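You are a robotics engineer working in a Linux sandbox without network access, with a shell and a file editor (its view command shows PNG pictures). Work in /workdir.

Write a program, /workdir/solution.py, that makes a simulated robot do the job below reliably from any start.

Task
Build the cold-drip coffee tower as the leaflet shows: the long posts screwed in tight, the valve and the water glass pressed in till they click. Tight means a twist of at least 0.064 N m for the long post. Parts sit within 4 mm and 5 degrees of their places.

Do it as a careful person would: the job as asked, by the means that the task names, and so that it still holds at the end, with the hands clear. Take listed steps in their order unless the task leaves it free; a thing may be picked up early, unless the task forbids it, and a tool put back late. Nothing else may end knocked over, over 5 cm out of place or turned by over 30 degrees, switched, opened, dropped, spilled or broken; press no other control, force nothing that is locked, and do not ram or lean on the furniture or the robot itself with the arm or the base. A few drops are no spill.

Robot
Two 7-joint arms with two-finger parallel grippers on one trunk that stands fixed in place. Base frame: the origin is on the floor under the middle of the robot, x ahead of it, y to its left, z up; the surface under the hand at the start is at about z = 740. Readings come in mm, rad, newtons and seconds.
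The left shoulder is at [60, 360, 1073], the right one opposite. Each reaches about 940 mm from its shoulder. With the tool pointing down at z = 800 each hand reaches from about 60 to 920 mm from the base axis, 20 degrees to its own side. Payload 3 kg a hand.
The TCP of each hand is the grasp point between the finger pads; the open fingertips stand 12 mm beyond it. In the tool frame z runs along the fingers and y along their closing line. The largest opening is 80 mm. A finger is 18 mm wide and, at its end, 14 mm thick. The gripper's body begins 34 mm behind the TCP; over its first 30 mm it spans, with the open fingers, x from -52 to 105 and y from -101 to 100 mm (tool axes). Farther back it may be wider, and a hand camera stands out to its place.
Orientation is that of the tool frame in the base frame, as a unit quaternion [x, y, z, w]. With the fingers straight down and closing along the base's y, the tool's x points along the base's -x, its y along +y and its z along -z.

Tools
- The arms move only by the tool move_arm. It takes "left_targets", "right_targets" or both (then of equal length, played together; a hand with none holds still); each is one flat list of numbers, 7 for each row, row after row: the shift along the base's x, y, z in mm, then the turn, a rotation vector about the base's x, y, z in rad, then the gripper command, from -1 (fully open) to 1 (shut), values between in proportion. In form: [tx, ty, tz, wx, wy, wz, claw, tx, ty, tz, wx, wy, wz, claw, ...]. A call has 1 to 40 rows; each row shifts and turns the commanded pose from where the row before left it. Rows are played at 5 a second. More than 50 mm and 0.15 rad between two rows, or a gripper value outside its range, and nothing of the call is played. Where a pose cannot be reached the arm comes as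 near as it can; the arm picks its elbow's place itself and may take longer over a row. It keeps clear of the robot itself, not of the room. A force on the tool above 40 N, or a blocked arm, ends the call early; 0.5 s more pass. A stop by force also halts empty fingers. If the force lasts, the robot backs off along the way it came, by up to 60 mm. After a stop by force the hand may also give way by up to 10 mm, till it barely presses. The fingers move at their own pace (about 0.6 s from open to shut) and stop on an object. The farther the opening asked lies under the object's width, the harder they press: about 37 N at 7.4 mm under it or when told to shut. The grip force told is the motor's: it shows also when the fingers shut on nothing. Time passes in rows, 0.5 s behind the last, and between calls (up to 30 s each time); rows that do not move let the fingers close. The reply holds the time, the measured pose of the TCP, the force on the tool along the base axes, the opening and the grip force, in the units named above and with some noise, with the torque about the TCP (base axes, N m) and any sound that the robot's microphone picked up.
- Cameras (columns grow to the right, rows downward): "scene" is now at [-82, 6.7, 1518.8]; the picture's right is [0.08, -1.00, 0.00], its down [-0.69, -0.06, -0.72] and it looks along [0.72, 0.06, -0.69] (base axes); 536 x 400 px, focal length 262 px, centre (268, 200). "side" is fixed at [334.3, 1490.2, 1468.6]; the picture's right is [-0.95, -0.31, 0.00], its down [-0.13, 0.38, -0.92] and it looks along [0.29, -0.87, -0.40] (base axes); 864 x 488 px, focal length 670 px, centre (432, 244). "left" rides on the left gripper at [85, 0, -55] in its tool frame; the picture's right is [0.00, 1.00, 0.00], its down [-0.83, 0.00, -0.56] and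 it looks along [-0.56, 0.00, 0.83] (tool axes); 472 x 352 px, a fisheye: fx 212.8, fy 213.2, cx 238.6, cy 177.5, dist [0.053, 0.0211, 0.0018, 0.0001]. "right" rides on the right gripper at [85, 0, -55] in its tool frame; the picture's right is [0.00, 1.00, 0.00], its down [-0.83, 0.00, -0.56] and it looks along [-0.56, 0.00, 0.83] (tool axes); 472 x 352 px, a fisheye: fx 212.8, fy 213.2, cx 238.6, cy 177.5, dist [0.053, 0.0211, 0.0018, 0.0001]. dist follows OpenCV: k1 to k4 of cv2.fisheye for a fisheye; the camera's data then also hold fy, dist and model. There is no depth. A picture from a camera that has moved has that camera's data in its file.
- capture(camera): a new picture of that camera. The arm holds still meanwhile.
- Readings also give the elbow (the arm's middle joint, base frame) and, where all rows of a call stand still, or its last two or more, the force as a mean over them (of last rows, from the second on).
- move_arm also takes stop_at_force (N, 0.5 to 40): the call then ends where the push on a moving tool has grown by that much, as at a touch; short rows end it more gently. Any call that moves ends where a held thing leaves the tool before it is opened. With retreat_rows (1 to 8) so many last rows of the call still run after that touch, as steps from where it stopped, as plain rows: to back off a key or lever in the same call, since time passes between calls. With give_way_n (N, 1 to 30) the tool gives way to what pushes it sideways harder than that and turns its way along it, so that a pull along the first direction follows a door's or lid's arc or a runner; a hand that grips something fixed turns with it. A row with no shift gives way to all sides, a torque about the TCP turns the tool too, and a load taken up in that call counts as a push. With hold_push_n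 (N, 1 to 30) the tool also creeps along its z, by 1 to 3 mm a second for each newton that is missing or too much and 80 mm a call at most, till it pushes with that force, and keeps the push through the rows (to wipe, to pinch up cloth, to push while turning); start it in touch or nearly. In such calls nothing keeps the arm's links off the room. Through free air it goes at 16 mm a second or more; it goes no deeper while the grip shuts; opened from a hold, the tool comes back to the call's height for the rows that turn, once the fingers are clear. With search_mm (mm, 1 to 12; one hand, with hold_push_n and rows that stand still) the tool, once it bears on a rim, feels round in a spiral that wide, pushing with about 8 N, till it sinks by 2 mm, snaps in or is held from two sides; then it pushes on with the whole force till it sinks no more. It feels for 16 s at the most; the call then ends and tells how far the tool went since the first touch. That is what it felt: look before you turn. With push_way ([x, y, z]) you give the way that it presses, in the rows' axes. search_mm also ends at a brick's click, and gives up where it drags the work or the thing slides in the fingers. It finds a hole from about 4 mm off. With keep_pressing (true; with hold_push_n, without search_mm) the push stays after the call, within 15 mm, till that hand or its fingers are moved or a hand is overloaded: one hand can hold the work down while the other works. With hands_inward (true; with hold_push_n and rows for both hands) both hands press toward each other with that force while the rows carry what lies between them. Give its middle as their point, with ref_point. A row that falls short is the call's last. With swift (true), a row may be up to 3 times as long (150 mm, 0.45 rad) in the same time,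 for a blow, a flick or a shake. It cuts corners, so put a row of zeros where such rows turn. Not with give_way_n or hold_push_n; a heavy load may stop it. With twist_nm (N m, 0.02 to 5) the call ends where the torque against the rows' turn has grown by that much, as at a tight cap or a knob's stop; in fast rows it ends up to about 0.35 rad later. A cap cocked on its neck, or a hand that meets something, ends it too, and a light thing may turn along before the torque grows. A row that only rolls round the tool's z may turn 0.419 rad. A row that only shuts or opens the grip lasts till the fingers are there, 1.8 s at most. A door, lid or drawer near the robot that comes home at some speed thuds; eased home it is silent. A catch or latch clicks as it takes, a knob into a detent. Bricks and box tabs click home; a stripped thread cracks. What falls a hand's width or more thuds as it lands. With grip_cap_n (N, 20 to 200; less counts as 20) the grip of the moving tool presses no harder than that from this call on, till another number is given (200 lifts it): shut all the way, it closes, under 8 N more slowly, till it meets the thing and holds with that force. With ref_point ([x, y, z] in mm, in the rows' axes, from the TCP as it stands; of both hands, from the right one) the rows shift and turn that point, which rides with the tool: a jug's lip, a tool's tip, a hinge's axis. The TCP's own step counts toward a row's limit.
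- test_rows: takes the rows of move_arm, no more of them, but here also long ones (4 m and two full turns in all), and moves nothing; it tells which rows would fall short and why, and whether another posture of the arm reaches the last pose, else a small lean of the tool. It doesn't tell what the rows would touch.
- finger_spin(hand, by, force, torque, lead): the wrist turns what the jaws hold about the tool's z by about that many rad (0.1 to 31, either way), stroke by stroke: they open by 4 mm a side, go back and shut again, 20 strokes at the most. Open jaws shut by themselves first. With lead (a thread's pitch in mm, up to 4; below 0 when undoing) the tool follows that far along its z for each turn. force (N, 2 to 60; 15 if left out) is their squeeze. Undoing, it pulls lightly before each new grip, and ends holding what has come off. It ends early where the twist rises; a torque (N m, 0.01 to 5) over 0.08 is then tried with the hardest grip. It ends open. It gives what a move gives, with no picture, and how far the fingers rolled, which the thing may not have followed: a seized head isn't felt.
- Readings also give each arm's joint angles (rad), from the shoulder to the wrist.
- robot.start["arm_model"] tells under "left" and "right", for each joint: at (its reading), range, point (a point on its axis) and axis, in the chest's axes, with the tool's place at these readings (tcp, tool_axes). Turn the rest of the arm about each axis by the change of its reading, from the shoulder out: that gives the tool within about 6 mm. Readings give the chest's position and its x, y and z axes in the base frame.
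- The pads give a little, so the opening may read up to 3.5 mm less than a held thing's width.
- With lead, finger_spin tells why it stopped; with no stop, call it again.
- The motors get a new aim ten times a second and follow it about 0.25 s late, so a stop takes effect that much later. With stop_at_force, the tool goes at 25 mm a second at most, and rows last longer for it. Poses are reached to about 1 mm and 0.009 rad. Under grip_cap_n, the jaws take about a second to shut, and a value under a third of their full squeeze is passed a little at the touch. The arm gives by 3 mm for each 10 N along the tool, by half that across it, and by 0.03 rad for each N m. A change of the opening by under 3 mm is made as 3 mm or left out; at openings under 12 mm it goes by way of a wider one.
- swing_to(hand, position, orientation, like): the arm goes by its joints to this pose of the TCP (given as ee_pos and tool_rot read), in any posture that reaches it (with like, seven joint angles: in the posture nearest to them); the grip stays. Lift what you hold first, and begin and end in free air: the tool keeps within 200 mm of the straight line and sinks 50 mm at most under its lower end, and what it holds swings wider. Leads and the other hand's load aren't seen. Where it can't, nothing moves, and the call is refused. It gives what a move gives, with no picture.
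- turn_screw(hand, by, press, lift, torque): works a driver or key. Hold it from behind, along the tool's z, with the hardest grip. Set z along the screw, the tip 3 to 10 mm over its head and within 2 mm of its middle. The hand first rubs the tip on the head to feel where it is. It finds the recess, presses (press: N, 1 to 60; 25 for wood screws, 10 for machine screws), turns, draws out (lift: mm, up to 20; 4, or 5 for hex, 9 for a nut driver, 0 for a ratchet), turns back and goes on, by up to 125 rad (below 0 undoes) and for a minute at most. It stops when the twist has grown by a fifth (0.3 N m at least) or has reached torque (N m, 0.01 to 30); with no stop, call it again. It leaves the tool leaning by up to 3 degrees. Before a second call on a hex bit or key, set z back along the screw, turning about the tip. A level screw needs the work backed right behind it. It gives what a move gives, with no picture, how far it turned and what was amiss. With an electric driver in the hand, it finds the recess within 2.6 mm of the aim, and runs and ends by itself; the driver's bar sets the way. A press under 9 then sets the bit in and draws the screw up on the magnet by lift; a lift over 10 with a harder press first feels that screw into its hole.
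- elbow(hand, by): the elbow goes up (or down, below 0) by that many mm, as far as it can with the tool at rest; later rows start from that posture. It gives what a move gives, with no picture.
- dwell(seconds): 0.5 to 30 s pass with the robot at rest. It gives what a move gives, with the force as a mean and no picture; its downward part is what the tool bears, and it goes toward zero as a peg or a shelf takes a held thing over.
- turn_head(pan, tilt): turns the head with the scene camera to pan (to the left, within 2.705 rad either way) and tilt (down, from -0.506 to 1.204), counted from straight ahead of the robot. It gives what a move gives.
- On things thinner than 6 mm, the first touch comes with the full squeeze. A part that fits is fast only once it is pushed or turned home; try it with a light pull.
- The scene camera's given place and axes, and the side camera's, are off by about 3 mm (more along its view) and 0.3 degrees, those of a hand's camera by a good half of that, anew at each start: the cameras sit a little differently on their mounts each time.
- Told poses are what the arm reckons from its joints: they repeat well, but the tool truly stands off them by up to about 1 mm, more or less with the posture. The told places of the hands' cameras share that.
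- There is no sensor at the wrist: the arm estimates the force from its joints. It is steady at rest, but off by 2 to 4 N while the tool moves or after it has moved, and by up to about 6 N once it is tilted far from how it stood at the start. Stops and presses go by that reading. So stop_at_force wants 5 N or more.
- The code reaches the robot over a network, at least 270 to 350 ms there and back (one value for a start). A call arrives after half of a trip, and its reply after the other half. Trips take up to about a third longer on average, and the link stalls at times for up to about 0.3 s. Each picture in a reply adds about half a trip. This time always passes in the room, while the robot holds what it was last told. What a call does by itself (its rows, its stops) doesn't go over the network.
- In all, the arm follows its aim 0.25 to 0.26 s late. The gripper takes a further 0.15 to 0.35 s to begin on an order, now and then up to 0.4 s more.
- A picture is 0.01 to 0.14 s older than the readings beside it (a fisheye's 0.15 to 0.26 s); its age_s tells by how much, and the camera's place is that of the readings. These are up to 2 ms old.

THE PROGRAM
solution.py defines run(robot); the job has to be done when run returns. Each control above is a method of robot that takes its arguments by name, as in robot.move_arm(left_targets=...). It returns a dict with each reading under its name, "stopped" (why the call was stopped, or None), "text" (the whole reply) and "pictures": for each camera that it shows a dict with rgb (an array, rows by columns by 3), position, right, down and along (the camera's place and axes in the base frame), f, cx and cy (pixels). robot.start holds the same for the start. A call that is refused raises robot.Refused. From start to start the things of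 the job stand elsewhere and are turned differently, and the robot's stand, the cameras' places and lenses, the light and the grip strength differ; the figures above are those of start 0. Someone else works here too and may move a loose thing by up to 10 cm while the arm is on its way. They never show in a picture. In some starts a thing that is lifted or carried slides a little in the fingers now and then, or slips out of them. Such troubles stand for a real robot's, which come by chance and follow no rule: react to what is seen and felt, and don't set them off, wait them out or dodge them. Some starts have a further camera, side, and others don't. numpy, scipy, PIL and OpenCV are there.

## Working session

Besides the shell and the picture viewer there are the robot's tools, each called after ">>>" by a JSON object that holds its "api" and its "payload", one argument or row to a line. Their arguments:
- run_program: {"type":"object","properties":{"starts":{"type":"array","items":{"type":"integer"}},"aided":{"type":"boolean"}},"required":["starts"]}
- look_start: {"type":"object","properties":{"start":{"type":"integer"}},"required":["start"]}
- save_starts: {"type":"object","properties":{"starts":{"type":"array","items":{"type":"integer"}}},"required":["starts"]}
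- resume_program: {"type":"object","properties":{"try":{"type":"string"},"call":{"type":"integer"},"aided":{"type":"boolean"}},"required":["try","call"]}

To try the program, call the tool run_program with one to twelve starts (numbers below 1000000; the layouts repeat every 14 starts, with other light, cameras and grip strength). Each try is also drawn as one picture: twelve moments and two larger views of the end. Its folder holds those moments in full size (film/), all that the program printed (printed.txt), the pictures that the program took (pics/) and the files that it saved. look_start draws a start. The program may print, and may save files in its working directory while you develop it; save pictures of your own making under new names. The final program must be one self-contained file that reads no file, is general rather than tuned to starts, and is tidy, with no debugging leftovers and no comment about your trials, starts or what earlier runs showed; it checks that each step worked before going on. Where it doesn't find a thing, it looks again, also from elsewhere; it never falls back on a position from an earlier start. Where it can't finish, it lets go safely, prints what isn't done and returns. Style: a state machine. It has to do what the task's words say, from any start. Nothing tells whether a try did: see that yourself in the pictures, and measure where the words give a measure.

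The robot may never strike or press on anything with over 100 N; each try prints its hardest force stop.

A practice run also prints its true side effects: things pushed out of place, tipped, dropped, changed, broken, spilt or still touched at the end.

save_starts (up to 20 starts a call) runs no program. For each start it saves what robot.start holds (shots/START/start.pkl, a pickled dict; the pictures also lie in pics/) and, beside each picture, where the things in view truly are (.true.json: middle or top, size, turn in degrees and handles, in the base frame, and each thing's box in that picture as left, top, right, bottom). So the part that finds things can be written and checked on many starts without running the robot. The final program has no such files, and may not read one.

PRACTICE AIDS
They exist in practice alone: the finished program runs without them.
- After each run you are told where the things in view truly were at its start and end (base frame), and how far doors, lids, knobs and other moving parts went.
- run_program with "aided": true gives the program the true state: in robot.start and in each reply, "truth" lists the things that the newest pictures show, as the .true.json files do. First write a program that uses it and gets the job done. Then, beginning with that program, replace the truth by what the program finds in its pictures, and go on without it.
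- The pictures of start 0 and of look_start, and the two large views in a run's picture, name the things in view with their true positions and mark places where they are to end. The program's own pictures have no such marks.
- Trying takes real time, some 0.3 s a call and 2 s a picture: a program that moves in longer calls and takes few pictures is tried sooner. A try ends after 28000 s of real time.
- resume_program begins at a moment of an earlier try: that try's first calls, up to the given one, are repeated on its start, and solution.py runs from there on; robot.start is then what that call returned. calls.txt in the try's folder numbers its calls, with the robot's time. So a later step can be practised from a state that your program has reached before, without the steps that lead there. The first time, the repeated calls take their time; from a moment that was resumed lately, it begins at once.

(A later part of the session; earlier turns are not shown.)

```bash
cd /workdir; cat src/s5_arm.py src/s6_plan.py
```

```text
# --------------------------------------------------------------------------------------------------- arms

# Balls round the forearm, which bulges inward: the share of the way from wrist to elbow, how far aside, the radius.
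FOREARM = np.array([(0, -15, 62), (0, 40, 62), (0, 80, 57), (0.12, 80, 60), (0.25, 75, 58), (0.38, 65, 58), (0.5, 40, 65),
                    *[(share, 0, 70) for share in (0.2, 0.4, 0.6, 0.8, 1)]])


def two_turns(a, b, u, v, sign):
    """The angles about a and b that take u to v; nan where there are none."""
    c, n = a @ b, np.cross(a, b)
    x, y = (c * (u @ b) - v @ a) / (c * c - 1), (c * (v @ a) - u @ b) / (c * c - 1)
    rest = ((u * u).sum(-1) - x * x - y * y - 2 * x * y * c) / (n @ n)
    between = x[:, None] * a + y[:, None] * b + (sign * np.sqrt(np.where(rest < 0, np.nan, rest)))[:, None] * n
    return angle_about(a, between, v), angle_about(b, u, between)


class Arm:
    """Kinematics of one arm: a ball shoulder, an elbow, a two-axis wrist and the tool's roll."""

    def __init__(self, model, chest):
        self.at, (self.low, self.high) = np.array(model['at']), np.array(model['range']).T
        self.point, self.axis = place(chest, model['point']), unit(model['axis']) @ chest[:3, :3].T
        self.tool = chest @ frame(model['tcp'], spin(rotvec(np.array(model['tool_axes']).T)))
        self.shoulder, self.elbow, self.wrist = self.point[[0, 3, 4]]
        self.sense, self.outward = np.sign(self.axis[6] @ self.tool[:3, 2]), np.sign(self.shoulder[1])
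        self.bulge = self.outward * np.sign(np.cross(self.wrist - self.tool[:3, 3], self.tool[:3, 2]) @ self.axis[5])
        self.rolls = span(self.low[6] + 0.1, self.high[6] - 0.1, 0.15)

    def forward(self, q):
        """The tool's pose, the elbow and the wrist for joint angles (..., 7)."""
        change, R, shift, points = np.asarray(q) - self.at, np.eye(3), np.zeros(3), []
        for i in range(7):
            points.append(mul(R, self.point[i]) + shift)
            R = R @ turn(self.axis[i], change[..., i])
            shift = points[-1] - mul(R, self.point[i])
        return frame(shift, R) @ self.tool, points[3], points[4]

    def inverse(self, T):
        """All postures for the tool poses (n, 4, 4): the index of the pose and the joint angles of each."""
        axis, T = self.axis, T @ inv(self.tool)
        R6 = T[:, None, :3, :3] @ turn(axis[6], self.at[6] - self.rolls)
        reach = self.shoulder - place(T, self.point[6:]) - mul(R6, self.wrist - self.point[6])
        fore, upper = self.wrist - self.elbow, self.shoulder - self.elbow
        cos = (fore @ fore + upper @ upper - (reach ** 2).sum(-1)) / (2 * norm(fore) * norm(upper))
        pose, roll = (np.repeat(index, 2) for index in np.nonzero(np.abs(cos) < 1))
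        R6, bend, sign = R6[pose, roll], angle_about(axis[3], fore, upper), np.resize([1, -1], len(pose))
        d4 = bend - np.sign(bend) * np.arccos(cos[pose, roll])
        R4 = turn(axis[3], d4)
        d5, d6 = two_turns(axis[4], axis[5], mul(R6.swapaxes(1, 2), reach[pose, roll]), upper @ R4 - fore, sign)
        keep = np.repeat(np.flatnonzero(np.isfinite(d5)), 2)
        R3 = (R6 @ (R4 @ turn(axis[4], d5) @ turn(axis[5], d6)).swapaxes(1, 2))[keep]
        d1, d2 = two_turns(axis[0], axis[1], np.tile(axis[2], (len(keep), 1)), R3 @ axis[2], np.resize([1, -1], len(keep)))
        d3 = angle_about(axis[2], axis[1], mul((turn(axis[0], d1) @ turn(axis[1], d2)).swapaxes(1, 2), R3 @ axis[1]))
        q = np.c_[d1, d2, d3, d4[keep], d5[keep], d6[keep], self.rolls[roll[keep]] - self.at[6]] + self.at
        middle = (self.low + self.high) / 2
        q = (q - middle + np.pi) % (2 * np.pi) - np.pi + middle
        within = ((q > self.low + 0.08) & (q < self.high - 0.08)).all(1)
        return pose[keep][within], q[within]

    def strain(self, q):
        """How awkward postures are: near the joints' ends, stretched out, or with the elbow swung aside."""
        room = np.minimum(q - self.low, self.high - q)
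        return (6 * (np.maximum(0.5 - room, 0) ** 2).sum(-1) + 8 * np.maximum(1.0 - q[..., 3], 0) ** 2
                + q ** 2 @ [0.1, 0, 0.3, 0, 0.1, 0, 0] + np.maximum(np.abs(q[..., 1]) - 1.2, 0) * 3)

    def postures(self, T, like=None):
        """The easiest posture for each tool pose and its cost, which is infinite for poses out of reach."""
        pose, q = self.inverse(T)
        cost = self.strain(q) + (0 if like is None else np.abs(q - like).sum(1))
        order = np.argsort(-cost)
        best, costs = np.tile(self.at, (len(T), 1)), np.full(len(T), np.inf)
        best[pose[order]], costs[pose[order]] = q[order], cost[order]
        return best, costs

    def balls(self, q):
        """Balls round the wrist and the forearm, for joint angles (n, 7)."""
        T, elbow, wrist = self.forward(q)
        hinge = self.bulge * unit(np.cross(T[:, :3, 2], wrist - T[:, :3, 3]))
        share, aside, radius = FOREARM.T[..., None]
        centres = wrist[:, None] + share * (elbow - wrist)[:, None] + aside * hinge[:, None]
        return np.concatenate([centres, np.broadcast_to(radius, centres.shape[:2] + (1,))], -1)


def packed(block, radius, margin):
    """Balls (centre, radius) that fill a block, and points along the two long edges of its far face."""
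    low, high = block.low, block.high
    inner = grid(*[span(a + radius, max(b - radius, a + radius), 1.3 * radius) for a, b in zip(low, high)])
    edge = grid([low[0], high[0]], span(low[1], high[1], max(1.3 * radius, 15)), [high[2]])
    return np.r_[np.c_[inner, np.full(len(inner), radius + margin)], np.c_[edge, np.full(len(edge), margin)]]


@cache
def hand_balls(gap):
    """Balls round the hand, in the tool's frame. Those of the bulky parts include a margin."""
    sizes = [(21, 4), (16, 4)] + [(4.5, 0)] * 2 + [(4.5, 0.5)] * 2 + [(9, 1)] * 2
    camera = [(95, 0, -65, 28), (72, 0, -80, 20), (45, 0, -88, 20)]
    flange = [(0, 0, z, 54) for z in (-150, -190, -225)]
    flange += [(60 * math.cos(a), 60 * math.sin(a), -135, 32) for a in np.arange(8) * np.pi / 4]
    return np.concatenate([packed(block, *size) for block, size in zip(hand_blocks(gap), sizes)] + [camera, flange])


def part_balls(model, T=np.eye(4)):
    points = place(T, model.surface(max(model.radius / 6, 7)))
    return np.c_[points, np.zeros(len(points))]


def carried(T, balls):
    """Balls (n, 4) given in the frames T (..., 4, 4), as (..., n, 4)."""
    centres = place(T, balls[:, :3])
    return np.concatenate([centres, np.broadcast_to(balls[:, 3:], centres.shape[:-1] + (1,))], -1)


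def clearance(balls, things, most=30):
    """The least distance of each set of balls (..., n, 4) from the table and these things, up to `most`."""
    flat = balls.reshape(-1, 4)
    lowest = flat[:, 2] - flat[:, 3]
    gaps = np.minimum(lowest - TABLE_Z, most)
    low = np.arange(len(flat))
    for thing in sorted(things, key=lambda thing: -thing.top):
        low = near = low[lowest[low] < thing.top + most]
        for k in (1, 0):
            near = near[np.abs(flat[near, k] - thing.middle[k]) < thing.model.radius + flat[near, 3] + most]
        if len(near):
            gaps[near] = np.minimum(gaps[near], thing.distance(flat[near, :3]) - flat[near, 3])
    return gaps.reshape(balls.shape[:-1]).min(-1)


def joint_line(a, b, step):
    return a + span(0, 1, step / max(np.abs(b - a) @ [1, 1, 0.6, 0.6, 0.4, 0.4, 0.2], 1e-6))[:, None] * (b - a)


def find_way(arm, start, goal, balls, things, toll):
    """Postures that lead from one posture to another clear of the things, or None. It is the cheapest way by
    stations round the two ends, where `toll` gives an extra cost for the tool's places."""
    def room(q):
        return np.minimum(clearance(carried(arm.forward(q)[0], balls), things), clearance(arm.balls(q), things))

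    def stations(q):
        T = arm.forward(q)[0]
        near = grid([-30, 0, 30], [-30, 0, 30], [20, 50, 90])
        far = grid([-70, 0, 120, 240], [-150, 0, 150], [-240, -160, -80, 0, 40, 90, 160, 260])
        shifts = np.r_[near, far] @ axes(Z, arm.shoulder - T[:3, 3]).T
        found, cost = arm.postures(frame(T[:3, 3] + shifts, T[:3, :3]), q)
        found = np.r_[[q], found[cost < np.inf]]
        return np.r_[[q], found[1:][room(found)[1:] > 25]]

    @cache
    def free(a, b, least):
        """Whether the way between two stations keeps a distance; at a cramped end it has to gain it steadily."""
        q = joint_line(nodes[a], nodes[b], 0.02)
        gain = 0.02 * np.arange(len(q)) * 2.5 * least
        needed = np.minimum(least, np.minimum(rooms[a] + gain, rooms[b] + gain[::-1]) - 2)
        return all((room(q[first::4]) > needed[first::4]).all() for first in range(min(4, len(q))))

    @cache
    def rough_room(a):
        """The room at a few points of the legs from one station to all others."""
        return np.min([room(nodes[a] + share * (nodes - nodes[a])) for share in (0.15, 0.38, 0.62, 0.85)], 0)

    nodes = np.r_[stations(start), stations(goal)[::-1]]
    rooms, places, turns = room(nodes), arm.forward(nodes)[0][:, :3, 3], np.abs(nodes[:, None] - nodes)
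    legs = places - places[:, None]
    tolls = np.mean([toll(places[:, None] + share * legs) for share in (0.1, 0.3, 0.5, 0.7, 0.9)], 0)
    for least in (22, 12):
        cost = (np.maximum(norm(legs, axis=-1), 300 * turns.max(-1)) + 30 * turns.sum(-1) + 25) * (1 + tolls)
        for _ in range(500):
            total, before = dijkstra(cost, indices=0, return_predecessors=True)
            if total[-1] == np.inf:
                break
            way = [len(nodes) - 1]
            while way[0]:
                way.insert(0, before[way[0]])
            blocked = [(a, b) for a, b in pairwise(way) if not free(a, b, least)]
            if not blocked:
                return nodes[way]
            for a, b in blocked:
                cost[a, b] = np.inf
                for end in (a, b):
                    tight = rough_room(end) < np.minimum(least, np.minimum(rooms, rooms[end]) - 2)
                    cost[end, tight] = cost[tight, end] = np.inf
    return None


# ----------------------------------------------------------------------------------------------- planning

DOWN = np.diag([-1.0, 1, -1])
# Where a part may be held: a stretch of its axis, its width there, and how far off the axis the grip's middle is.
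BANDS = {CUP_SHELF: [(0, 11, 51.3, 50.1)], TOP_SHELF: [(11, 24, 38, 0)],
         FLASK: [(59, 72, 39.6, 0), (4, 44, 58, 0)], CUP: [(50, 66, 50, 0), (21, 46, 50, 0)],
         SCREEN: [(19, 34, 13, 0)], VALVE: [(40, 56, 29.6, 0), (16, 40, 16.6, 0)], WATER_GLASS: [(33, 79, 58, 0), (0, 11, 11.2, 0)],
         LID: [(14, 29, 16, 0), (6, 12, 58.8, 0)], LONG_POST: [(40, 122, 14.4, 0)], SHORT_POST: [(20, 74, 14.4, 0)]}
# The parts that roll when they lie on their side: the height of the middle of their round wall, and its radius.
ROLLERS = {WATER_GLASS: (56, 29), FLASK: (24, 29)}
# The fingers' play round a part, the height at which a post is turned, and the slant at which a part is seen end on.
PLAY, SCREW_GRIP, END_ON = 8, 116, 0.95


class Grips(NamedTuple):
    """Ways to hold a part: tool poses in its frame, the widths held and their costs."""
    T: np.ndarray
    width: np.ndarray
    cost: np.ndarray

    def only(self, chosen):
        return Grips(*(field[chosen] for field in self))


class Hold(NamedTuple):
    """A hand at a part: the tool's pose, the part's pose and the width held."""
    cost: float
    hand: object = None
    tool: np.ndarray = None
    part: np.ndarray = None
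    width: float = 0.0


@cache
def grips_of(model):
    found = []
    for low, high, width, aside in BANDS[model]:
        around = span(0, 2 * np.pi / 3, 0.27)[:-1] if len(model.pieces) > 1 else [0]
        slants = np.radians([0] if aside else np.arange(-180, 180, 15))
        heights = span(low + 2, high + 3, max(3, (high - low) / 8))
        height, slant, shallow, side, spin_z = grid(heights, slants, [0, 4, 7], sorted({-aside, aside}), around).T
        T = frame(np.c_[shallow * np.sign(slant), side, height], turn(Y, slant) @ DOWN) @ frame(-PAD[:, 1].mean() * Z)
        axis = place(inv(T), grid([-1.5, 1.5], [0], np.arange(low + 0.25, high, 0.5)))[..., ::2]
        touch = ((axis > PAD[0]) & (axis < PAD[1])).all(-1).reshape(len(T), 2, -1).sum(-1).min(-1) / 2
        good = (touch > min(7.5, high - low - 2.5)) & ((shallow == 0) | (np.abs(np.sin(slant)) > 0.4))
        for gap, back, least in [(width + 1, 0, -0.6)] + [(width + PLAY, back, 1.5) for back in range(0, 61, 10)]:
            balls = carried(backed(T[good], back), hand_balls(round(gap, 1)))
            good[good] = (model.distance(balls[..., :3]) - balls[..., 3]).min(1) > least
        lever = np.abs((height - model.middle[2]) * np.sin(slant))
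        cost = np.maximum(15 - touch, 0) / 6 + shallow / 10 + lever / 100
        cost += 3 * np.clip(1.6 - np.abs(np.sin(slant - END_ON)) / 0.38, 0, 1)
        if model is LONG_POST:
            cost += 2.0 * ((slant != 0) | (np.abs(height - PAD[:, 1].mean() - SCREW_GRIP + 7) > 6))
        found.append(Grips(frame(R=turn(Z, spin_z)) @ T, np.full(len(T), width), cost).only(good))
    return Grips(*map(np.concatenate, zip(*found)))


def raised(T, height):
    return frame(height * Z) @ T


def backed(T, distance):
    return T @ frame(-distance * Z)


def alike(T, model, near):
    """Of the poses in which the model looks as it does at T, the one that is turned most like `near`."""
    R = T[:3, :3].T @ near[:3, :3]
    angle = math.atan2(R[1, 0] - R[0, 1], R[0, 0] + R[1, 1])
    if len(model.pieces) > 1:
        angle = round(angle / (2 * np.pi / 3)) * 2 * np.pi / 3
    return T @ frame(R=turn(Z, angle))


def rise(thing, things):
    """How far a thing has to go straight up to be well clear of these."""
    heights = span(10, 100, 3)
    clear = clearance(carried(raised(thing.T, heights[:, None]), part_balls(thing.model)), things) > 10
    return heights[clear.argmax()] if clear.any() else heights[-1]


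def rate_holds(hands, thing, grips, things, turns=24, toil=0.0):
    """For each hand and grip: the cost of that hold on the thing where it is, and the best of the poses
    that leave the thing looking the same, of which a round one has `turns`. `toil` is the cost of each radian
    that the joints have to go. A hold gets dearer each time that it is tried."""
    turns = 3 if len(thing.model.pieces) > 1 else turns
    parts = thing.T @ frame(R=turn(Z, np.arange(turns) * 2 * np.pi / turns))
    T = parts[:, None] @ grips.T
    slant = angle_between(T[..., :3, 2], -Z)
    cost = np.where(slant < (1.85 if thing.top > TABLE_Z + 150 else 1.25), 1.1 * slant ** 2, np.inf)
    things = [other for other in things if norm(other.middle - thing.middle) < other.model.radius + 400]
    stages = [(PLAY, 0, 0, 3), (0, 0, 0, 0), (PLAY, 20, 0, 1), (PLAY, 50, 0, 1), (PLAY, 80, 0, 1), (PLAY, 0, 30, 1)]
    for width, (play, back, up, weight) in product(np.unique(grips.width), stages):
        live = (cost < np.inf) & (grips.width == width)
        room = clearance(carried(raised(backed(T[live], back), up), hand_balls(round(width + play, 1))), things, 7)
        cost[live] += np.where(room > 0.7, weight * (1 - room / 7) ** 2, np.inf)
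    live, costs = cost < np.inf, np.tile(cost, (len(hands), 1, 1))
    for hand, own in zip(hands, costs):
        q, strain = hand.arm.postures(T[live])
        near = strain < np.inf
        for pose in (backed(T[live][near], 70), raised(T[live][near], 40)):
            strain[near] += 0.3 * hand.arm.postures(pose)[1]
        near = strain < np.inf
        room = clearance(hand.arm.balls(q[near]), things)
        strain[near] += np.where(room > 3, 4 * (1 - room / 30) ** 2, np.inf)
        again = sum(np.exp(-(((T[live] - tried) * [2, 2, 2, 1 / 30]) ** 2).sum((1, 2))) for tried in hand.tried)
        own[live] += strain + toil * np.abs(q - hand.q).max(1) + 2.5 * again
    return costs.min(1), parts[costs.argmin(1)]


def best_hold(hands, grips, cost, parts):
    """The cheapest of the holds that `rate_holds` has rated."""
    if not cost.size or cost.min() == np.inf:
        return Hold(np.inf)
    hand, grip = np.unravel_index(cost.argmin(), cost.shape)
    return Hold(cost.min(), hands[hand], parts[hand, grip] @ grips.T[grip], parts[hand, grip], grips.width[grip])


def resting_places(world, thing, things, hands, shun=None, rests=None):
    """Ways to lay the thing down on free spots of the table and the boards, not near the point `shun`:
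    pairs of the thing as it is let go and as it comes to rest. `rests` stands in for the thing's own slants."""
    model, rim = thing.model, span(0, 2 * np.pi, 0.4)
    rests = rests or RESTS.get(model, {0: 0})
    air = np.r_[[(0, 0, 90, 45)], [(r * math.cos(a), r * math.sin(a), 75, 10) for r in (40, 80) for a in rim]]
    spots = []
    for floor, edge in ((world.table, 45), (world['post board'], 5), (world['glass board'], 5)):
        top, margin = floor.model.pieces[0][0], edge + min(model.radius, 45)
        points = place(floor.T, grid(*[span(a + margin, b - margin, 15) for a, b in zip(top.low[:2], top.high[:2])], top.high[2:]))
        reach = np.min([norm((points - hand.arm.shoulder)[:, :2], axis=1) for hand in hands], 0)
        score = clearance(carried(frame(points), air), things, 40) / 10 - np.maximum(reach - 640, 0) / 50
        score -= norm(points - thing.middle, axis=1) / 200
        good = (reach < 800) & (shun is None or norm(points - shun, axis=1) > 170)
        spots.append(np.c_[points, score][good])
    spots = np.concatenate(spots)

    def laid(R):
        return frame(Z * foot(model, R[None, :, 2]) - R @ model.middle, R)

    ways = [[laid(R @ slant) for slant in turn(Y, np.radians(slants))] for slants in rests.items()
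            for R in turn(Z, np.arange(8 if slants[0] else 1) * np.pi / 4)]
    free = np.zeros((len(ways), len(spots)), bool)
    for fits, (_, resting) in zip(free, ways):
        balls = part_balls(model, resting)
        balls = np.unique(np.round(balls / 8) * 8 * [1, 1, 0, 0] + [0, 0, 12.5, 0], axis=0)
        fits[:] = clearance(carried(frame(spots[:, :3]), balls), things, 13) > 12
    score = np.where(free.any(0), spots[:, 3] + 2 * free.mean(0) + 100, 0)
    chosen = peaks(np.c_[spots[:, :3], np.arange(len(spots))], score, 4, 90) if len(spots) else []
    return [tuple(thing.at(frame(spot[:3]) @ T) for T in way) for spot in chosen
            for way, fits in zip(ways, free[:, int(spot[3])]) if fits]


def plan(world, hands, thing, seat, now, later=None, shun=None):
    """How to pick the thing up and where to put it: in its seat, or down at one of two stops on the way there.
    `now` are the things round about. If `later` gives those at the time of its turn, it is only moved aside."""
    grips, rated = grips_of(thing.model), {}

    def costs(lying, things):
        key = tuple(np.r_[lying.middle, lying.axis].round(2)), id(things)
        if key not in rated:
            rated[key] = rate_holds(hands, lying, grips, things)[0]
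        return rated[key]

    start, parts = rate_holds(hands, thing, grips, now, 120 if thing.axis[2] < 0.99 else 48)
    onward = costs(seat, later or now) + grips.cost
    best, target = best_hold(hands, grips, start + onward + (np.inf if later else 0), parts), seat
    for bearable in (7, 20):
        if best.cost > bearable and max(start.min(), onward.min()) < np.inf:
            offers = [onward]
            for stop, resting in resting_places(world, thing, now + (later or []), hands, shun):
                again = 2 + (norm(stop.middle - thing.middle) + norm(stop.middle - seat.middle)) / 400
                again += (costs(resting, later or now) + onward).min() + 2 * angle_between(stop.axis, resting.axis)
                if again + start.min() < best.cost:
                    offers.append(costs(stop, now) + grips.cost + again)
                    hold = best_hold(hands, grips, start + offers[-1], parts)
                    if hold.cost < best.cost:
                        best, target = hold, stop
            onward = np.min(offers, 0)
    return best, target


def plan_base(world, hands):
    """The least shift of the base that brings its threaded holes within easy reach from straight above, and
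    the hold with fingertips in its recess that draws it there."""
    base, things = world['base'], world.others('base')
    shifts = grid(span(-48, 48, 6), span(-48, 48, 6), [0])
    shifts = shifts[norm(shifts, axis=1) <= 48]
    holes = place(base.T, circle_of_three(0)) + shifts[:, None]
    far = np.min([norm((holes - hand.arm.shoulder)[..., :2], axis=-1) for hand in hands], 0).max(1)
    rim = part_balls(BASE, base.T)
    rim = rim[rim[:, 2] > TABLE_Z + 8]
    room = np.min([clearance(carried(frame(share * shifts), rim), things) for share in (0.5, 1)], 0)
    cost = np.maximum(far - 780, 0) + 0.3 * norm(shifts, axis=1) + np.where(room < min(clearance(rim, things), 6) - 1, np.inf, 0)
    shift = shifts[cost.argmin()]
    grips = Grips(frame(25.2 * Z, turn(Z, np.arange(8) * np.pi / 12) @ DOWN), np.full(8, 14.0), np.zeros(8))
    start, parts = rate_holds(hands, base, grips, things)
    return shift, best_hold(hands, grips, start + rate_holds(hands, base.at(frame(shift) @ base.T), grips, things)[0], parts)


def plan_rolling(hand, thing, things):
    """A stroke of the fingertips over the top of a lying part that rolls it nearer: the tool's poses and the part
    where it then lies. None if there is no such stroke."""
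    if thing.model not in ROLLERS or abs(thing.axis[2]) > 0.1:
        return None
    (height, radius), inward = ROLLERS[thing.model], unit(np.cross(thing.axis, Z))
    inward *= np.sign(inward @ (hand.arm.shoulder - thing.middle))
    wall = place(thing.T, thing.model.surface(2))
    wall = np.c_[wall, np.zeros(len(wall))][wall[:, 2] > wall[:, 2].min() + 4]
    free = np.cumprod(clearance(carried(frame(np.outer(np.arange(25), inward)), wall), things, 2) > 0).sum()
    strokes = []
    for beyond, tilt, side in grid(span(0, 0.4, 0.08), span(0.5, 1, 0.1), [1, -1]):
        rolled = np.linspace(0, min(beyond + 0.35, free / radius), 16)[:, None]
        tips = (radius - 2.5) * (np.cos(rolled - beyond) * Z + np.sin(rolled - beyond) * inward) + radius * rolled * inward
        R = axes(-math.cos(tilt) * Z - math.sin(tilt) * inward, side * Z)
        poses = frame(thing.T[:3, 3] + height * thing.axis + tips - R @ [-side * PAD[1, 0], 0, PAD[1, 1]], R)
        room = clearance(carried(poses, hand_balls(PLAY)), things, 8).min()
        cost = hand.arm.postures(poses[:1])[1][0] - 10 * rolled.max() - room / 4
        if free > 3 and room > 1 and cost < np.inf:
            strokes.append((cost, poses, thing.at(frame(radius * rolled.max() * inward) @ thing.T)))
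    return min(strokes, key=itemgetter(0))[1:] if strokes else None


def plan_screwing(hands, post, things):
    """The best hold straight above a post."""
    grips = Grips(frame([SCREW_GRIP * Z], DOWN), np.array([14.4]), np.zeros(1))
    return best_hold(hands, grips, *rate_holds(hands, post, grips, things))


def plan_setting(hand, target, things):
    """The best hold with which the hand can set its load down as the target lies."""
    grips = Grips(inv(hand.load.T)[None], np.array([round(hand.gap) + 1.0]), np.zeros(1))
    return best_hold([hand], grips, *rate_holds([hand], target, grips, things, 120, 0.3))
```

```bash
cd /workdir; cat src/s0_base.py src/s1_shapes.py src/s2_scene.py
```

```text
"""Builds the cold-drip coffee tower.

The hand cameras find the parts by fitting models of them to the pictures. A planner picks a grip that
suits both where a part lies and where it goes, and lays the part down in between if there is none.
A state machine takes the leaflet's steps in turn and checks each before the next. Units: mm, rad, N.
"""
import math
from collections import Counter
from contextlib import suppress
from functools import cache, cached_property
from itertools import combinations, pairwise, product
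from operator import itemgetter
from typing import NamedTuple

import cv2
import numpy as np
from numpy.linalg import inv, norm
from scipy.sparse.csgraph import dijkstra
from scipy.spatial.transform import Rotation

# ---------------------------------------------------------------------------------------------- geometry

X, Y, Z = np.eye(3)


def unit(v):
    v = np.asarray(v, float)
    return v / np.maximum(norm(v, axis=-1, keepdims=True), 1e-12)


def mul(R, v):
    return (R @ np.asarray(v, float)[..., None])[..., 0]


def turn(axis, angle):
    """Rotation matrices about one unit axis, for an array of angles."""
    k = np.array([[0, -axis[2], axis[1]], [axis[2], 0, -axis[0]], [-axis[1], axis[0], 0]])
    angle = np.asarray(angle, float)[..., None, None]
    return np.eye(3) + np.sin(angle) * k + (1 - np.cos(angle)) * (k @ k)


def spin(rotvec):
    return Rotation.from_rotvec(rotvec).as_matrix()


def rotvec(R):
    return Rotation.from_matrix(R).as_rotvec()


def frame(p=(0, 0, 0), R=np.eye(3)):
    """4 x 4 poses from places and rotation matrices."""
    p, R = np.asarray(p, float), np.asarray(R, float)
    T = np.zeros(np.broadcast_shapes(p.shape[:-1], R.shape[:-2]) + (4, 4))
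    T[..., :3, :3], T[..., :3, 3], T[..., 3, 3] = R, p, 1
    return T


def place(T, points):
    """Points (n, 3) given in the frames T (..., 4, 4), as (..., n, 3)."""
    return np.asarray(points) @ T[..., :3, :3].swapaxes(-1, -2) + T[..., None, :3, 3]


def axes(z, towards=X):
    """Rotation matrices with this z axis and the x axis as near to `towards` as it can be."""
    z = unit(z)
    y = unit(np.cross(z, np.asarray(towards, float) + [0, 1e-5, 2e-5]))
    return np.stack([np.cross(y, z), y, np.broadcast_to(z, y.shape)], -1)


def grid(*ranges):
    return np.stack(np.meshgrid(*ranges, indexing='ij'), -1).reshape(-1, len(ranges))


def span(low, high, step):
    return np.linspace(low, high, max(1, math.ceil(abs(high - low) / step - 1e-9)) + 1)


def angle_between(u, v):
    return np.arccos(np.clip((unit(u) * unit(v)).sum(-1), -1, 1))


def angle_about(axis, u, v):
    """The turn about an axis that takes u towards v."""
    return np.arctan2(np.cross(u, v) @ axis, (u * v).sum(-1) - (u @ axis) * (v @ axis))


# ------------------------------------------------------------------------------------------------ shapes

WOOD, BIRCH, WALNUT, BRASS, GLASS, STEEL, WHITE, BLACK, FLOOR, CLOTH, GROUNDS, HOLE, INK, MIRROR = range(14)
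FAMILY = np.array([WOOD, BIRCH, WALNUT, BRASS, GLASS, GLASS, GLASS, BLACK, FLOOR, CLOTH, BLACK, BLACK, GLASS, GLASS])


class Round:
    """A solid of revolution about z. Its profile runs outward, up and inward through corners
    (radius, height, material of the face that follows). `lines` are thin rings drawn round it."""
    CELL, MARGIN = 0.5, 30

    def __init__(self, *profile, lines=()):
        self.a, self.lines = np.array(profile, float)[:, :2], lines
        self.b = np.roll(self.a, -1, 0)
        self.material = np.array([corner[2] for corner in profile])
        self.normal = unit((self.b - self.a)[:, ::-1] * [1, -1])
        self.faces = np.flatnonzero(self.a[:, 0] + self.b[:, 0] > 0)
        self.low, self.high = np.array([0, self.a[:, 1].min() - self.MARGIN]), self.a.max(0) + self.MARGIN

    @cached_property
    def table(self):
        """Signed distance and nearest material over a grid of radius and height."""
        ranges = [np.arange(low, high + self.CELL, self.CELL) for low, high in zip(self.low, self.high)]
        q = grid(*ranges)[:, None] + 1e-4
        a, d = self.a[self.faces], (self.b - self.a)[self.faces]
        t = np.clip(((q - a) * d).sum(-1) / (d * d).sum(-1), 0, 1)
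        gap = norm(q - a - t[..., None] * d, axis=-1)
        t = (q[..., 1] - a[:, 1]) / (d[:, 1] + 1e-9)
        inside = ((t > 0) & (t < 1) & (a[:, 0] + t * d[:, 0] > q[..., 0])).sum(1) % 2
        size = [len(r) for r in ranges]
        return (gap.min(1) * (1 - 2 * inside)).reshape(size), self.material[self.faces][gap.argmin(1)].reshape(size)

    def probe(self, P):
        """Signed distance and nearest material at the points P."""
        r, z = np.hypot(P[..., 0], P[..., 1]), P[..., 2]
        near_r, near_z = np.minimum(r, self.high[0]), np.clip(z, self.low[1], self.high[1])
        cell = (near_r / self.CELL + 0.5).astype(int), ((near_z - self.low[1]) / self.CELL + 0.5).astype(int)
        return self.table[0][cell] + np.hypot(r - near_r, z - near_z), self.table[1][cell]

    def surface(self, step):
        rings = []
        for a, b in zip(self.a[self.faces], self.b[self.faces]):
            for t in span(0, 1, step / norm(b - a))[:-1]:
                r, z = a + t * (b - a)
                angle = span(0, 2 * np.pi, min(step / max(r, 0.1), 1))[:-1]
                rings.append(np.c_[r * np.cos(angle), r * np.sin(angle), np.full(len(angle), z)])
        return np.concatenate(rings)

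    def edges(self, eye, step):
        """Outlines and borders of materials seen from eye, as rows of point, tangent, outward way, material."""
        rows, aside, bearing = [], math.hypot(eye[0], eye[1]), math.atan2(eye[1], eye[0])

        def radial(angle, r, z):
            return np.stack(np.broadcast_arrays(r * np.cos(angle), r * np.sin(angle), z), -1)

        for i in self.faces:
            (r, z), (nr, nz), along = self.a[i], self.normal[i], self.b[i] - self.a[i]
            if r > 0:
                angle = bearing + span(0, 2 * np.pi, min(step / r, 0.5))[:-1]
                P, before, after = radial(angle, r, z), radial(angle, *self.normal[i - 1]), radial(angle, nr, nz)
                sees_before, sees_after = (((eye - P) * n).sum(1) > 0 for n in (before, after))
                convex = self.normal[i - 1] @ along < -1e-6
                outline = (sees_before != sees_after) & convex
                border = sees_before & sees_after & (self.material[i - 1] != self.material[i])
                way = np.where(outline[:, None], before + after, radial(angle, *along))
                material = np.where(sees_before, self.material[i - 1], self.material[i])
                rows.append(np.c_[P, radial(angle + np.pi / 2, 1, 0), way, material][outline | border])
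            cos = (nr * r - nz * (eye[2] - z)) / (nr * aside) if nr > 0.01 and aside > 0 else 2
            if abs(cos) < 1:
                count = max(1, round(norm(along) / step))
                t = (np.arange(count) + 0.5) / count
                for angle in bearing + math.acos(cos) * np.array([-1, 1]):
                    same = np.r_[radial(angle, *along), radial(angle, nr, nz), self.material[i]]
                    rows.append(np.c_[radial(angle, r + t * along[0], z + t * along[1]), np.tile(same, (count, 1))])
        for r, z in self.lines:
            angle = bearing + span(-1, 1, 2 * step / r) * (aside > 2 * r)
            rows.append(np.c_[radial(angle, r, z), radial(angle + np.pi / 2, 1, 0), np.tile([*Z, INK], (len(angle), 1))])
        return np.concatenate(rows)


class Block:
    """A box between two corners. Only the rim of its top face is looked for."""

    def __init__(self, low, high, material=BLACK):
        self.low, self.high, self.material = np.array(low, float), np.array(high, float), material

    def probe(self, P):
        q = np.abs(P - (self.low + self.high) / 2) - (self.high - self.low) / 2
        return norm(np.maximum(q, 0), axis=-1) + np.minimum(q.max(-1), 0), np.full(q.shape[:-1], self.material)

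    def surface(self, step):
        ranges = [span(low, high, step) for low, high in zip(self.low, self.high)]
        return np.concatenate([grid(*[r[[0, -1]] if i == k else r for i, r in enumerate(ranges)]) for k in range(3)])

    def edges(self, eye, step):
        (x0, y0, _), (x1, y1, z) = self.low, self.high
        corners, rows = np.array([[x0, y0, z], [x1, y0, z], [x1, y1, z], [x0, y1, z]]), []
        for a, b in zip(corners, np.roll(corners, -1, 0)):
            t = span(0, 1, 2 * step / norm(b - a))[1:-1, None]
            same = np.r_[b - a, np.cross(unit(b - a), Z), self.material]
            rows.append(np.c_[a + t * (b - a), np.tile(same, (len(t), 1))])
        return np.concatenate(rows)


class Model:
    """A rigid body: a main solid and further ones at offsets. Its origin is the middle of its foot."""

    def __init__(self, main, *others):
        self.pieces = [(main, np.zeros(3))] + [(solid, np.array(at, float)) for solid, at in others]
        self.rounds = [piece for piece in self.pieces if isinstance(piece[0], Round)]
        self.skins, self.templates = {}, {}
        points = self.surface(12)
        self.middle = (points.min(0) + points.max(0)) / 2 * (Z if isinstance(main, Round) else 1)
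        self.radius = norm(points - self.middle, axis=1).max()

    def distance(self, P, pieces=None):
        return np.min([solid.probe(P - at)[0] for solid, at in pieces or self.pieces], 0)

    def material(self, P):
        gaps, materials = zip(*(solid.probe(P - at) for solid, at in self.pieces))
        return np.choose(np.argmin(gaps, 0), materials)

    def surface(self, step):
        if step not in self.skins:
            self.skins[step] = np.concatenate([solid.surface(step) + at for solid, at in self.pieces])
        return self.skins[step]

    def edges(self, eye, step):
        """Points, tangents, outward ways and inner materials of the edges that the body doesn't hide itself."""
        rows = np.concatenate([solid.edges(eye - at, step) + np.r_[at, [0] * 7] for solid, at in self.pieces])
        P, tangent = rows[:, :3], unit(rows[:, 3:6])
        back = unit(eye - P)
        out = unit(np.cross(tangent, back))
        out *= np.sign((out * rows[:, 6:9]).sum(1))[:, None]
        ticks = np.geomspace(2.5, min(2 * self.radius, 150), 24)
        gaps = self.distance((P + 0.8 * out * (rows[:, 9:] != INK))[:, None] + ticks[:, None] * back[:, None])
        seen = (gaps.min(1) > -0.3) & (gaps[:, 1:] + gaps[:, :-1] > np.diff(ticks) - 1.5).all(1)
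        return P[seen], tangent[seen], out[seen], rows[seen, 9].astype(int)

    def template(self, degrees):
        """How the main solid looks from this far off its axis, on the side of x: points about the middle
        and their materials, first within the outline and then as many just outside it."""
        if degrees not in self.templates:
            solid, cell, count = self.pieces[0][0], max(self.radius / 28, 1), 90
            view = turn(Y, math.radians(degrees))
            ticks, depths = np.arange(-36, 37) * cell, span(self.radius, -self.radius, 1)
            P = (grid(ticks, ticks, depths) @ view.T).reshape(len(ticks) ** 2, -1, 3)
            gap, material = solid.probe(P + self.middle)
            hit, nearest = gap.min(1) < 0.2, gap.min(1)
            first = np.arange(len(P)), np.where(hit, (gap < 0.2).argmax(1), gap.argmin(1))
            rng = np.random.default_rng(0)
            shown = material[first][hit]
            rarity = np.bincount(shown)[shown] ** -0.4
            inner = rng.choice(np.flatnonzero(hit), count, p=rarity / rarity.sum())
            outer = rng.choice(np.flatnonzero((nearest > cell) & (nearest < 3 * cell + 3)), count)
            chosen, material = np.r_[inner, outer], material[first]
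            material[(material == MIRROR) & ~hit] = STEEL
            self.templates[degrees] = P[first][chosen], material[chosen]
        return self.templates[degrees]


def ring(outer, inner, height, material):
    return Round((inner, 0, material), (outer, 0, material), (outer, height, material), (inner, height, HOLE))


def holder(outer, inner, height):
    return Round((0, -1, WOOD), (outer, -1, WOOD), (outer, height, WOOD), (inner, height, HOLE), (inner, 0.5, HOLE),
                 (0, 0.5, HOLE))


def spot(radius):
    """The dark mouth of a hole."""
    return Round((0, -0.2, HOLE), (radius, -0.2, HOLE), (radius, 0, HOLE), (0, 0, HOLE))


def circle_of_three(z, start=0.0):
    return [np.array([62 * math.cos(a), 62 * math.sin(a), z]) for a in start + np.arange(3) * 2 * np.pi / 3]


def post(stud_radius, stud, metal, length):
    return Model(Round((0, 0, metal), (stud_radius, 0, metal), (stud_radius, stud, BRASS), (7.2, stud, BRASS),
                       (7.2, length - 13.4, BRASS), (3.35, length - 13.4, STEEL), (3.35, length - 3, STEEL),
                       (2.1, length, STEEL), (0, length, STEEL)))


BASE = Model(Round((0, 0, WALNUT), (80, 0, WALNUT), (80, 18.1, WALNUT), (30.2, 18.1, HOLE), (30.2, 11.2, WOOD),
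                   (0, 11.2, WOOD)), *[(spot(4.95), at) for at in circle_of_three(18.1)])
CUP_SHELF = Model(ring(75.7, 26.05, 11.2, WALNUT), *[(spot(3.9), at) for at in circle_of_three(11.2)],
                  *[(ring(9.9, 4.7, 10.6, BRASS), at) for at in circle_of_three(11.2, np.pi / 3)])
TOP_SHELF = Model(Round((8.7, 0, WALNUT), (75.7, 0, WALNUT), (75.7, 11.2, WALNUT), (19, 11.2, BRASS), (19, 24.1, BRASS),
                        (8.7, 24.1, HOLE)), *[(spot(4), at) for at in circle_of_three(11.2)])
LONG_POST, SHORT_POST = post(5, 11.2, STEEL, 136), post(4, 15.8, BRASS, 88)
FLASK = Model(Round((0, 0, GLASS), (26, 0, GLASS), (29, 2.5, GLASS), (29, 28.9, WHITE), (29, 37.5, GLASS),
                    (29, 44.3, GLASS), (19.8, 59, GLASS), (19.8, 72.1, GLASS), (17.1, 72.1, GLASS), (17.1, 59, GLASS),
                    (26.5, 44, GLASS), (26.5, 4, GLASS), (0, 4, GLASS)))
CUP = Model(Round((0, 0, GLASS), (4.1, 0, GLASS), (4.3, 9, GLASS), (25, 20.6, GLASS), (25, 46.1, GLASS),
                  (29.4, 46.1, GLASS), (29.4, 50.1, GLASS), (25, 50.1, GLASS), (25, 66, GLASS), (22.3, 66, GLASS),
                  (22.3, 49.2, GROUNDS), (0, 49.2, GROUNDS)))
SCREEN = Model(Round((0, 0, MIRROR), (18, 0, STEEL), (20.4, 2.6, STEEL), (3, 2.6, STEEL), (3, 21.3, STEEL),
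                     (6.45, 21.3, STEEL), (6.45, 33.3, STEEL), (0, 34, STEEL)))
VALVE = Model(Round((0, 0, STEEL), (1.7, 0, STEEL), (2.5, 10, STEEL), (8.3, 15.5, STEEL), (8.3, 40, BLACK),
                    (14.8, 40, BLACK), (14.8, 55.8, BLACK), (5.8, 55.8, BLACK), (5.8, 44, BLACK), (0, 44, BLACK)))
WATER_GLASS = Model(Round((0, 0, BRASS), (3.7, 0, BRASS), (5.6, 3, BRASS), (5.6, 10.9, GLASS), (24, 19.7, GLASS),
                          (29, 32.4, GLASS), (29, 79, GLASS), (26.5, 79, GLASS), (26.5, 33, GLASS), (22, 22, GLASS),
                          (0, 14, GLASS), lines=[(29, z) for z in (40, 50, 60, 70)]))
LID = Model(Round((0, 0, WALNUT), (23.8, 0, WALNUT), (23.8, 6.7, WALNUT), (29.4, 6.7, WALNUT), (29.4, 11.2, WALNUT),
                  (8, 14.2, BRASS), (8, 29, BRASS), (0, 29, BRASS)))


class Thing:
    """A model at a pose."""

    def __init__(self, name, model, T=None):
        self.name, self.model, self.T = name, model, T

    @cached_property
    def middle(self):
        return place(self.T, [self.model.middle])[0]

    @cached_property
    def top(self):
        return place(self.T, self.model.surface(12))[:, 2].max()

    @property
    def axis(self):
        return self.T[:3, 2]

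    def at(self, T):
        return Thing(self.name, self.model, T)

    def distance(self, P):
        return self.model.distance((P - self.T[:3, 3]) @ self.T[:3, :3])


TABLE_Z = 740.0
TABLE = Model(Block((0, -596, -40), (700, 596, 0), WOOD))
LEAFLET, LEAFLET_LEAN = Model(Block((0, -207, -6), (303, 207, 0), WHITE)), turn(Y, math.radians(-61))
POST_SEATS = {LONG_POST: [(-80, y, 11.5) for y in (-15, 45, 105)], SHORT_POST: [(x, -90, 11.5) for x in (-12, 43, 98)]}
SHELF_SEATS, CUP_SEAT = {CUP_SHELF: (40, 49, 22), TOP_SHELF: (55, -47, 22)}, (-90, 5, 13)


def board(shelf, *holders):
    """A board with two slats, on which a shelf lies at first, and with holders for other parts."""
    slats = [(Block((-30, y - 4, -12), (30, y + 4, 0), WOOD), SHELF_SEATS[shelf]) for y in (-45, 45)]
    return Model(Block((-140, -135, 0), (140, 135, 10), BIRCH), *slats, *holders)


POST_BOARD = board(CUP_SHELF, *[(holder(12, 5.5, 12.5), (x, y, 10)) for x, y, _ in POST_SEATS[LONG_POST]],
                   *[(holder(12, 5, 17.5), (x, y, 10)) for x, y, _ in POST_SEATS[SHORT_POST]])
GLASS_BOARD = board(TOP_SHELF, (holder(33.3, 25.8, 48.2), (*CUP_SEAT[:2], 10)), (holder(15.5, 8.5, 40), (-10, 97, 10)),
                    (holder(12.4, 6.2, 12.7), (85, 90, 10)))

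LONG_POSTS, SHORT_POSTS = ([f'{kind} post {k}' for k in (1, 2, 3)] for kind in ('long', 'short'))
# A long post's thread: its length, its pitch, the turn through which it surely runs free, and the twist when tight.
THREAD, PITCH, FREE_RUN, TIGHT = 5.0, 1.25, 21.5, 0.13


class Step(NamedTuple):
    """A part's seat in the frame of the base, the parts that take it, how deep it goes into them, how far off it
    may be and still go in, and whether it has to be pressed till it clicks."""
    seat: np.ndarray
    supports: list
    depth: float
    play: float
    clicks: bool = False


STEPS = {'flask': Step(frame(11.2 * Z), ['base'], 7, 2),
         **{name: Step(frame(at), ['base'], 11.2, 0.6) for name, at in zip(LONG_POSTS, circle_of_three(6.9))},
         'cup shelf': Step(frame(129.5 * Z), LONG_POSTS, 13.4, 1.3),
         'grounds cup': Step(frame(94.6 * Z), ['cup shelf'], 30, 2),
         'drip screen': Step(frame(143.8 * Z), ['grounds cup'], 17, 1.6),
         **{name: Step(frame(at), ['cup shelf'], 15.8, 0.7)
            for name, at in zip(SHORT_POSTS, circle_of_three(135.5, np.pi / 3))},
         'top shelf': Step(frame(210.2 * Z, turn(Z, np.pi / 3)), SHORT_POSTS, 13.4, 1.3),
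         'valve': Step(frame(194.4 * Z), ['top shelf'], 31, 2, clicks=True),
         'water glass': Step(frame(239.2 * Z), ['valve'], 11, 1.5, clicks=True),
         'lid': Step(frame(311.4 * Z), ['water glass'], 6.7, 2)}
# The slants (degrees) at which a part may be let go on a flat top, and those at which it then comes to rest.
RESTS = {CUP: {80: 80}, VALVE: {75: 75}, WATER_GLASS: {90: 90}, LONG_POST: {90: 90}, SHORT_POST: {90: 90},
         FLASK: {0: 0, 15: 0, 90: 90}, SCREEN: {0: 0, 20: 0, 42: 0, 114: 114}, LID: {0: 0, 20: 0, 42: 0, 140: 140}}

# The hand, in the tool's frame: its widest opening, the one under which it is empty, and its pads' corners in x and z.
FULL_GAP, SHUT_GAP, PAD = 80.0, 1.5, np.array([[-9, -5], [9, 12]])


def hand_blocks(gap):
    blocks = [Block((-21, -102, -112), (21, 102, -34)), Block((-52, -17, -79), (-20, 17, -42))]
    for inner, outer, low, high in ((0, 14, -5, 12), (1, 21, -14, -5), (4, 27, -34, -14)):
        blocks += [Block((-9, gap / 2 + inner, low), (9, gap / 2 + outer, high)),
                   Block((-9, -gap / 2 - outer, low), (9, -gap / 2 - inner, high))]
    return blocks
```

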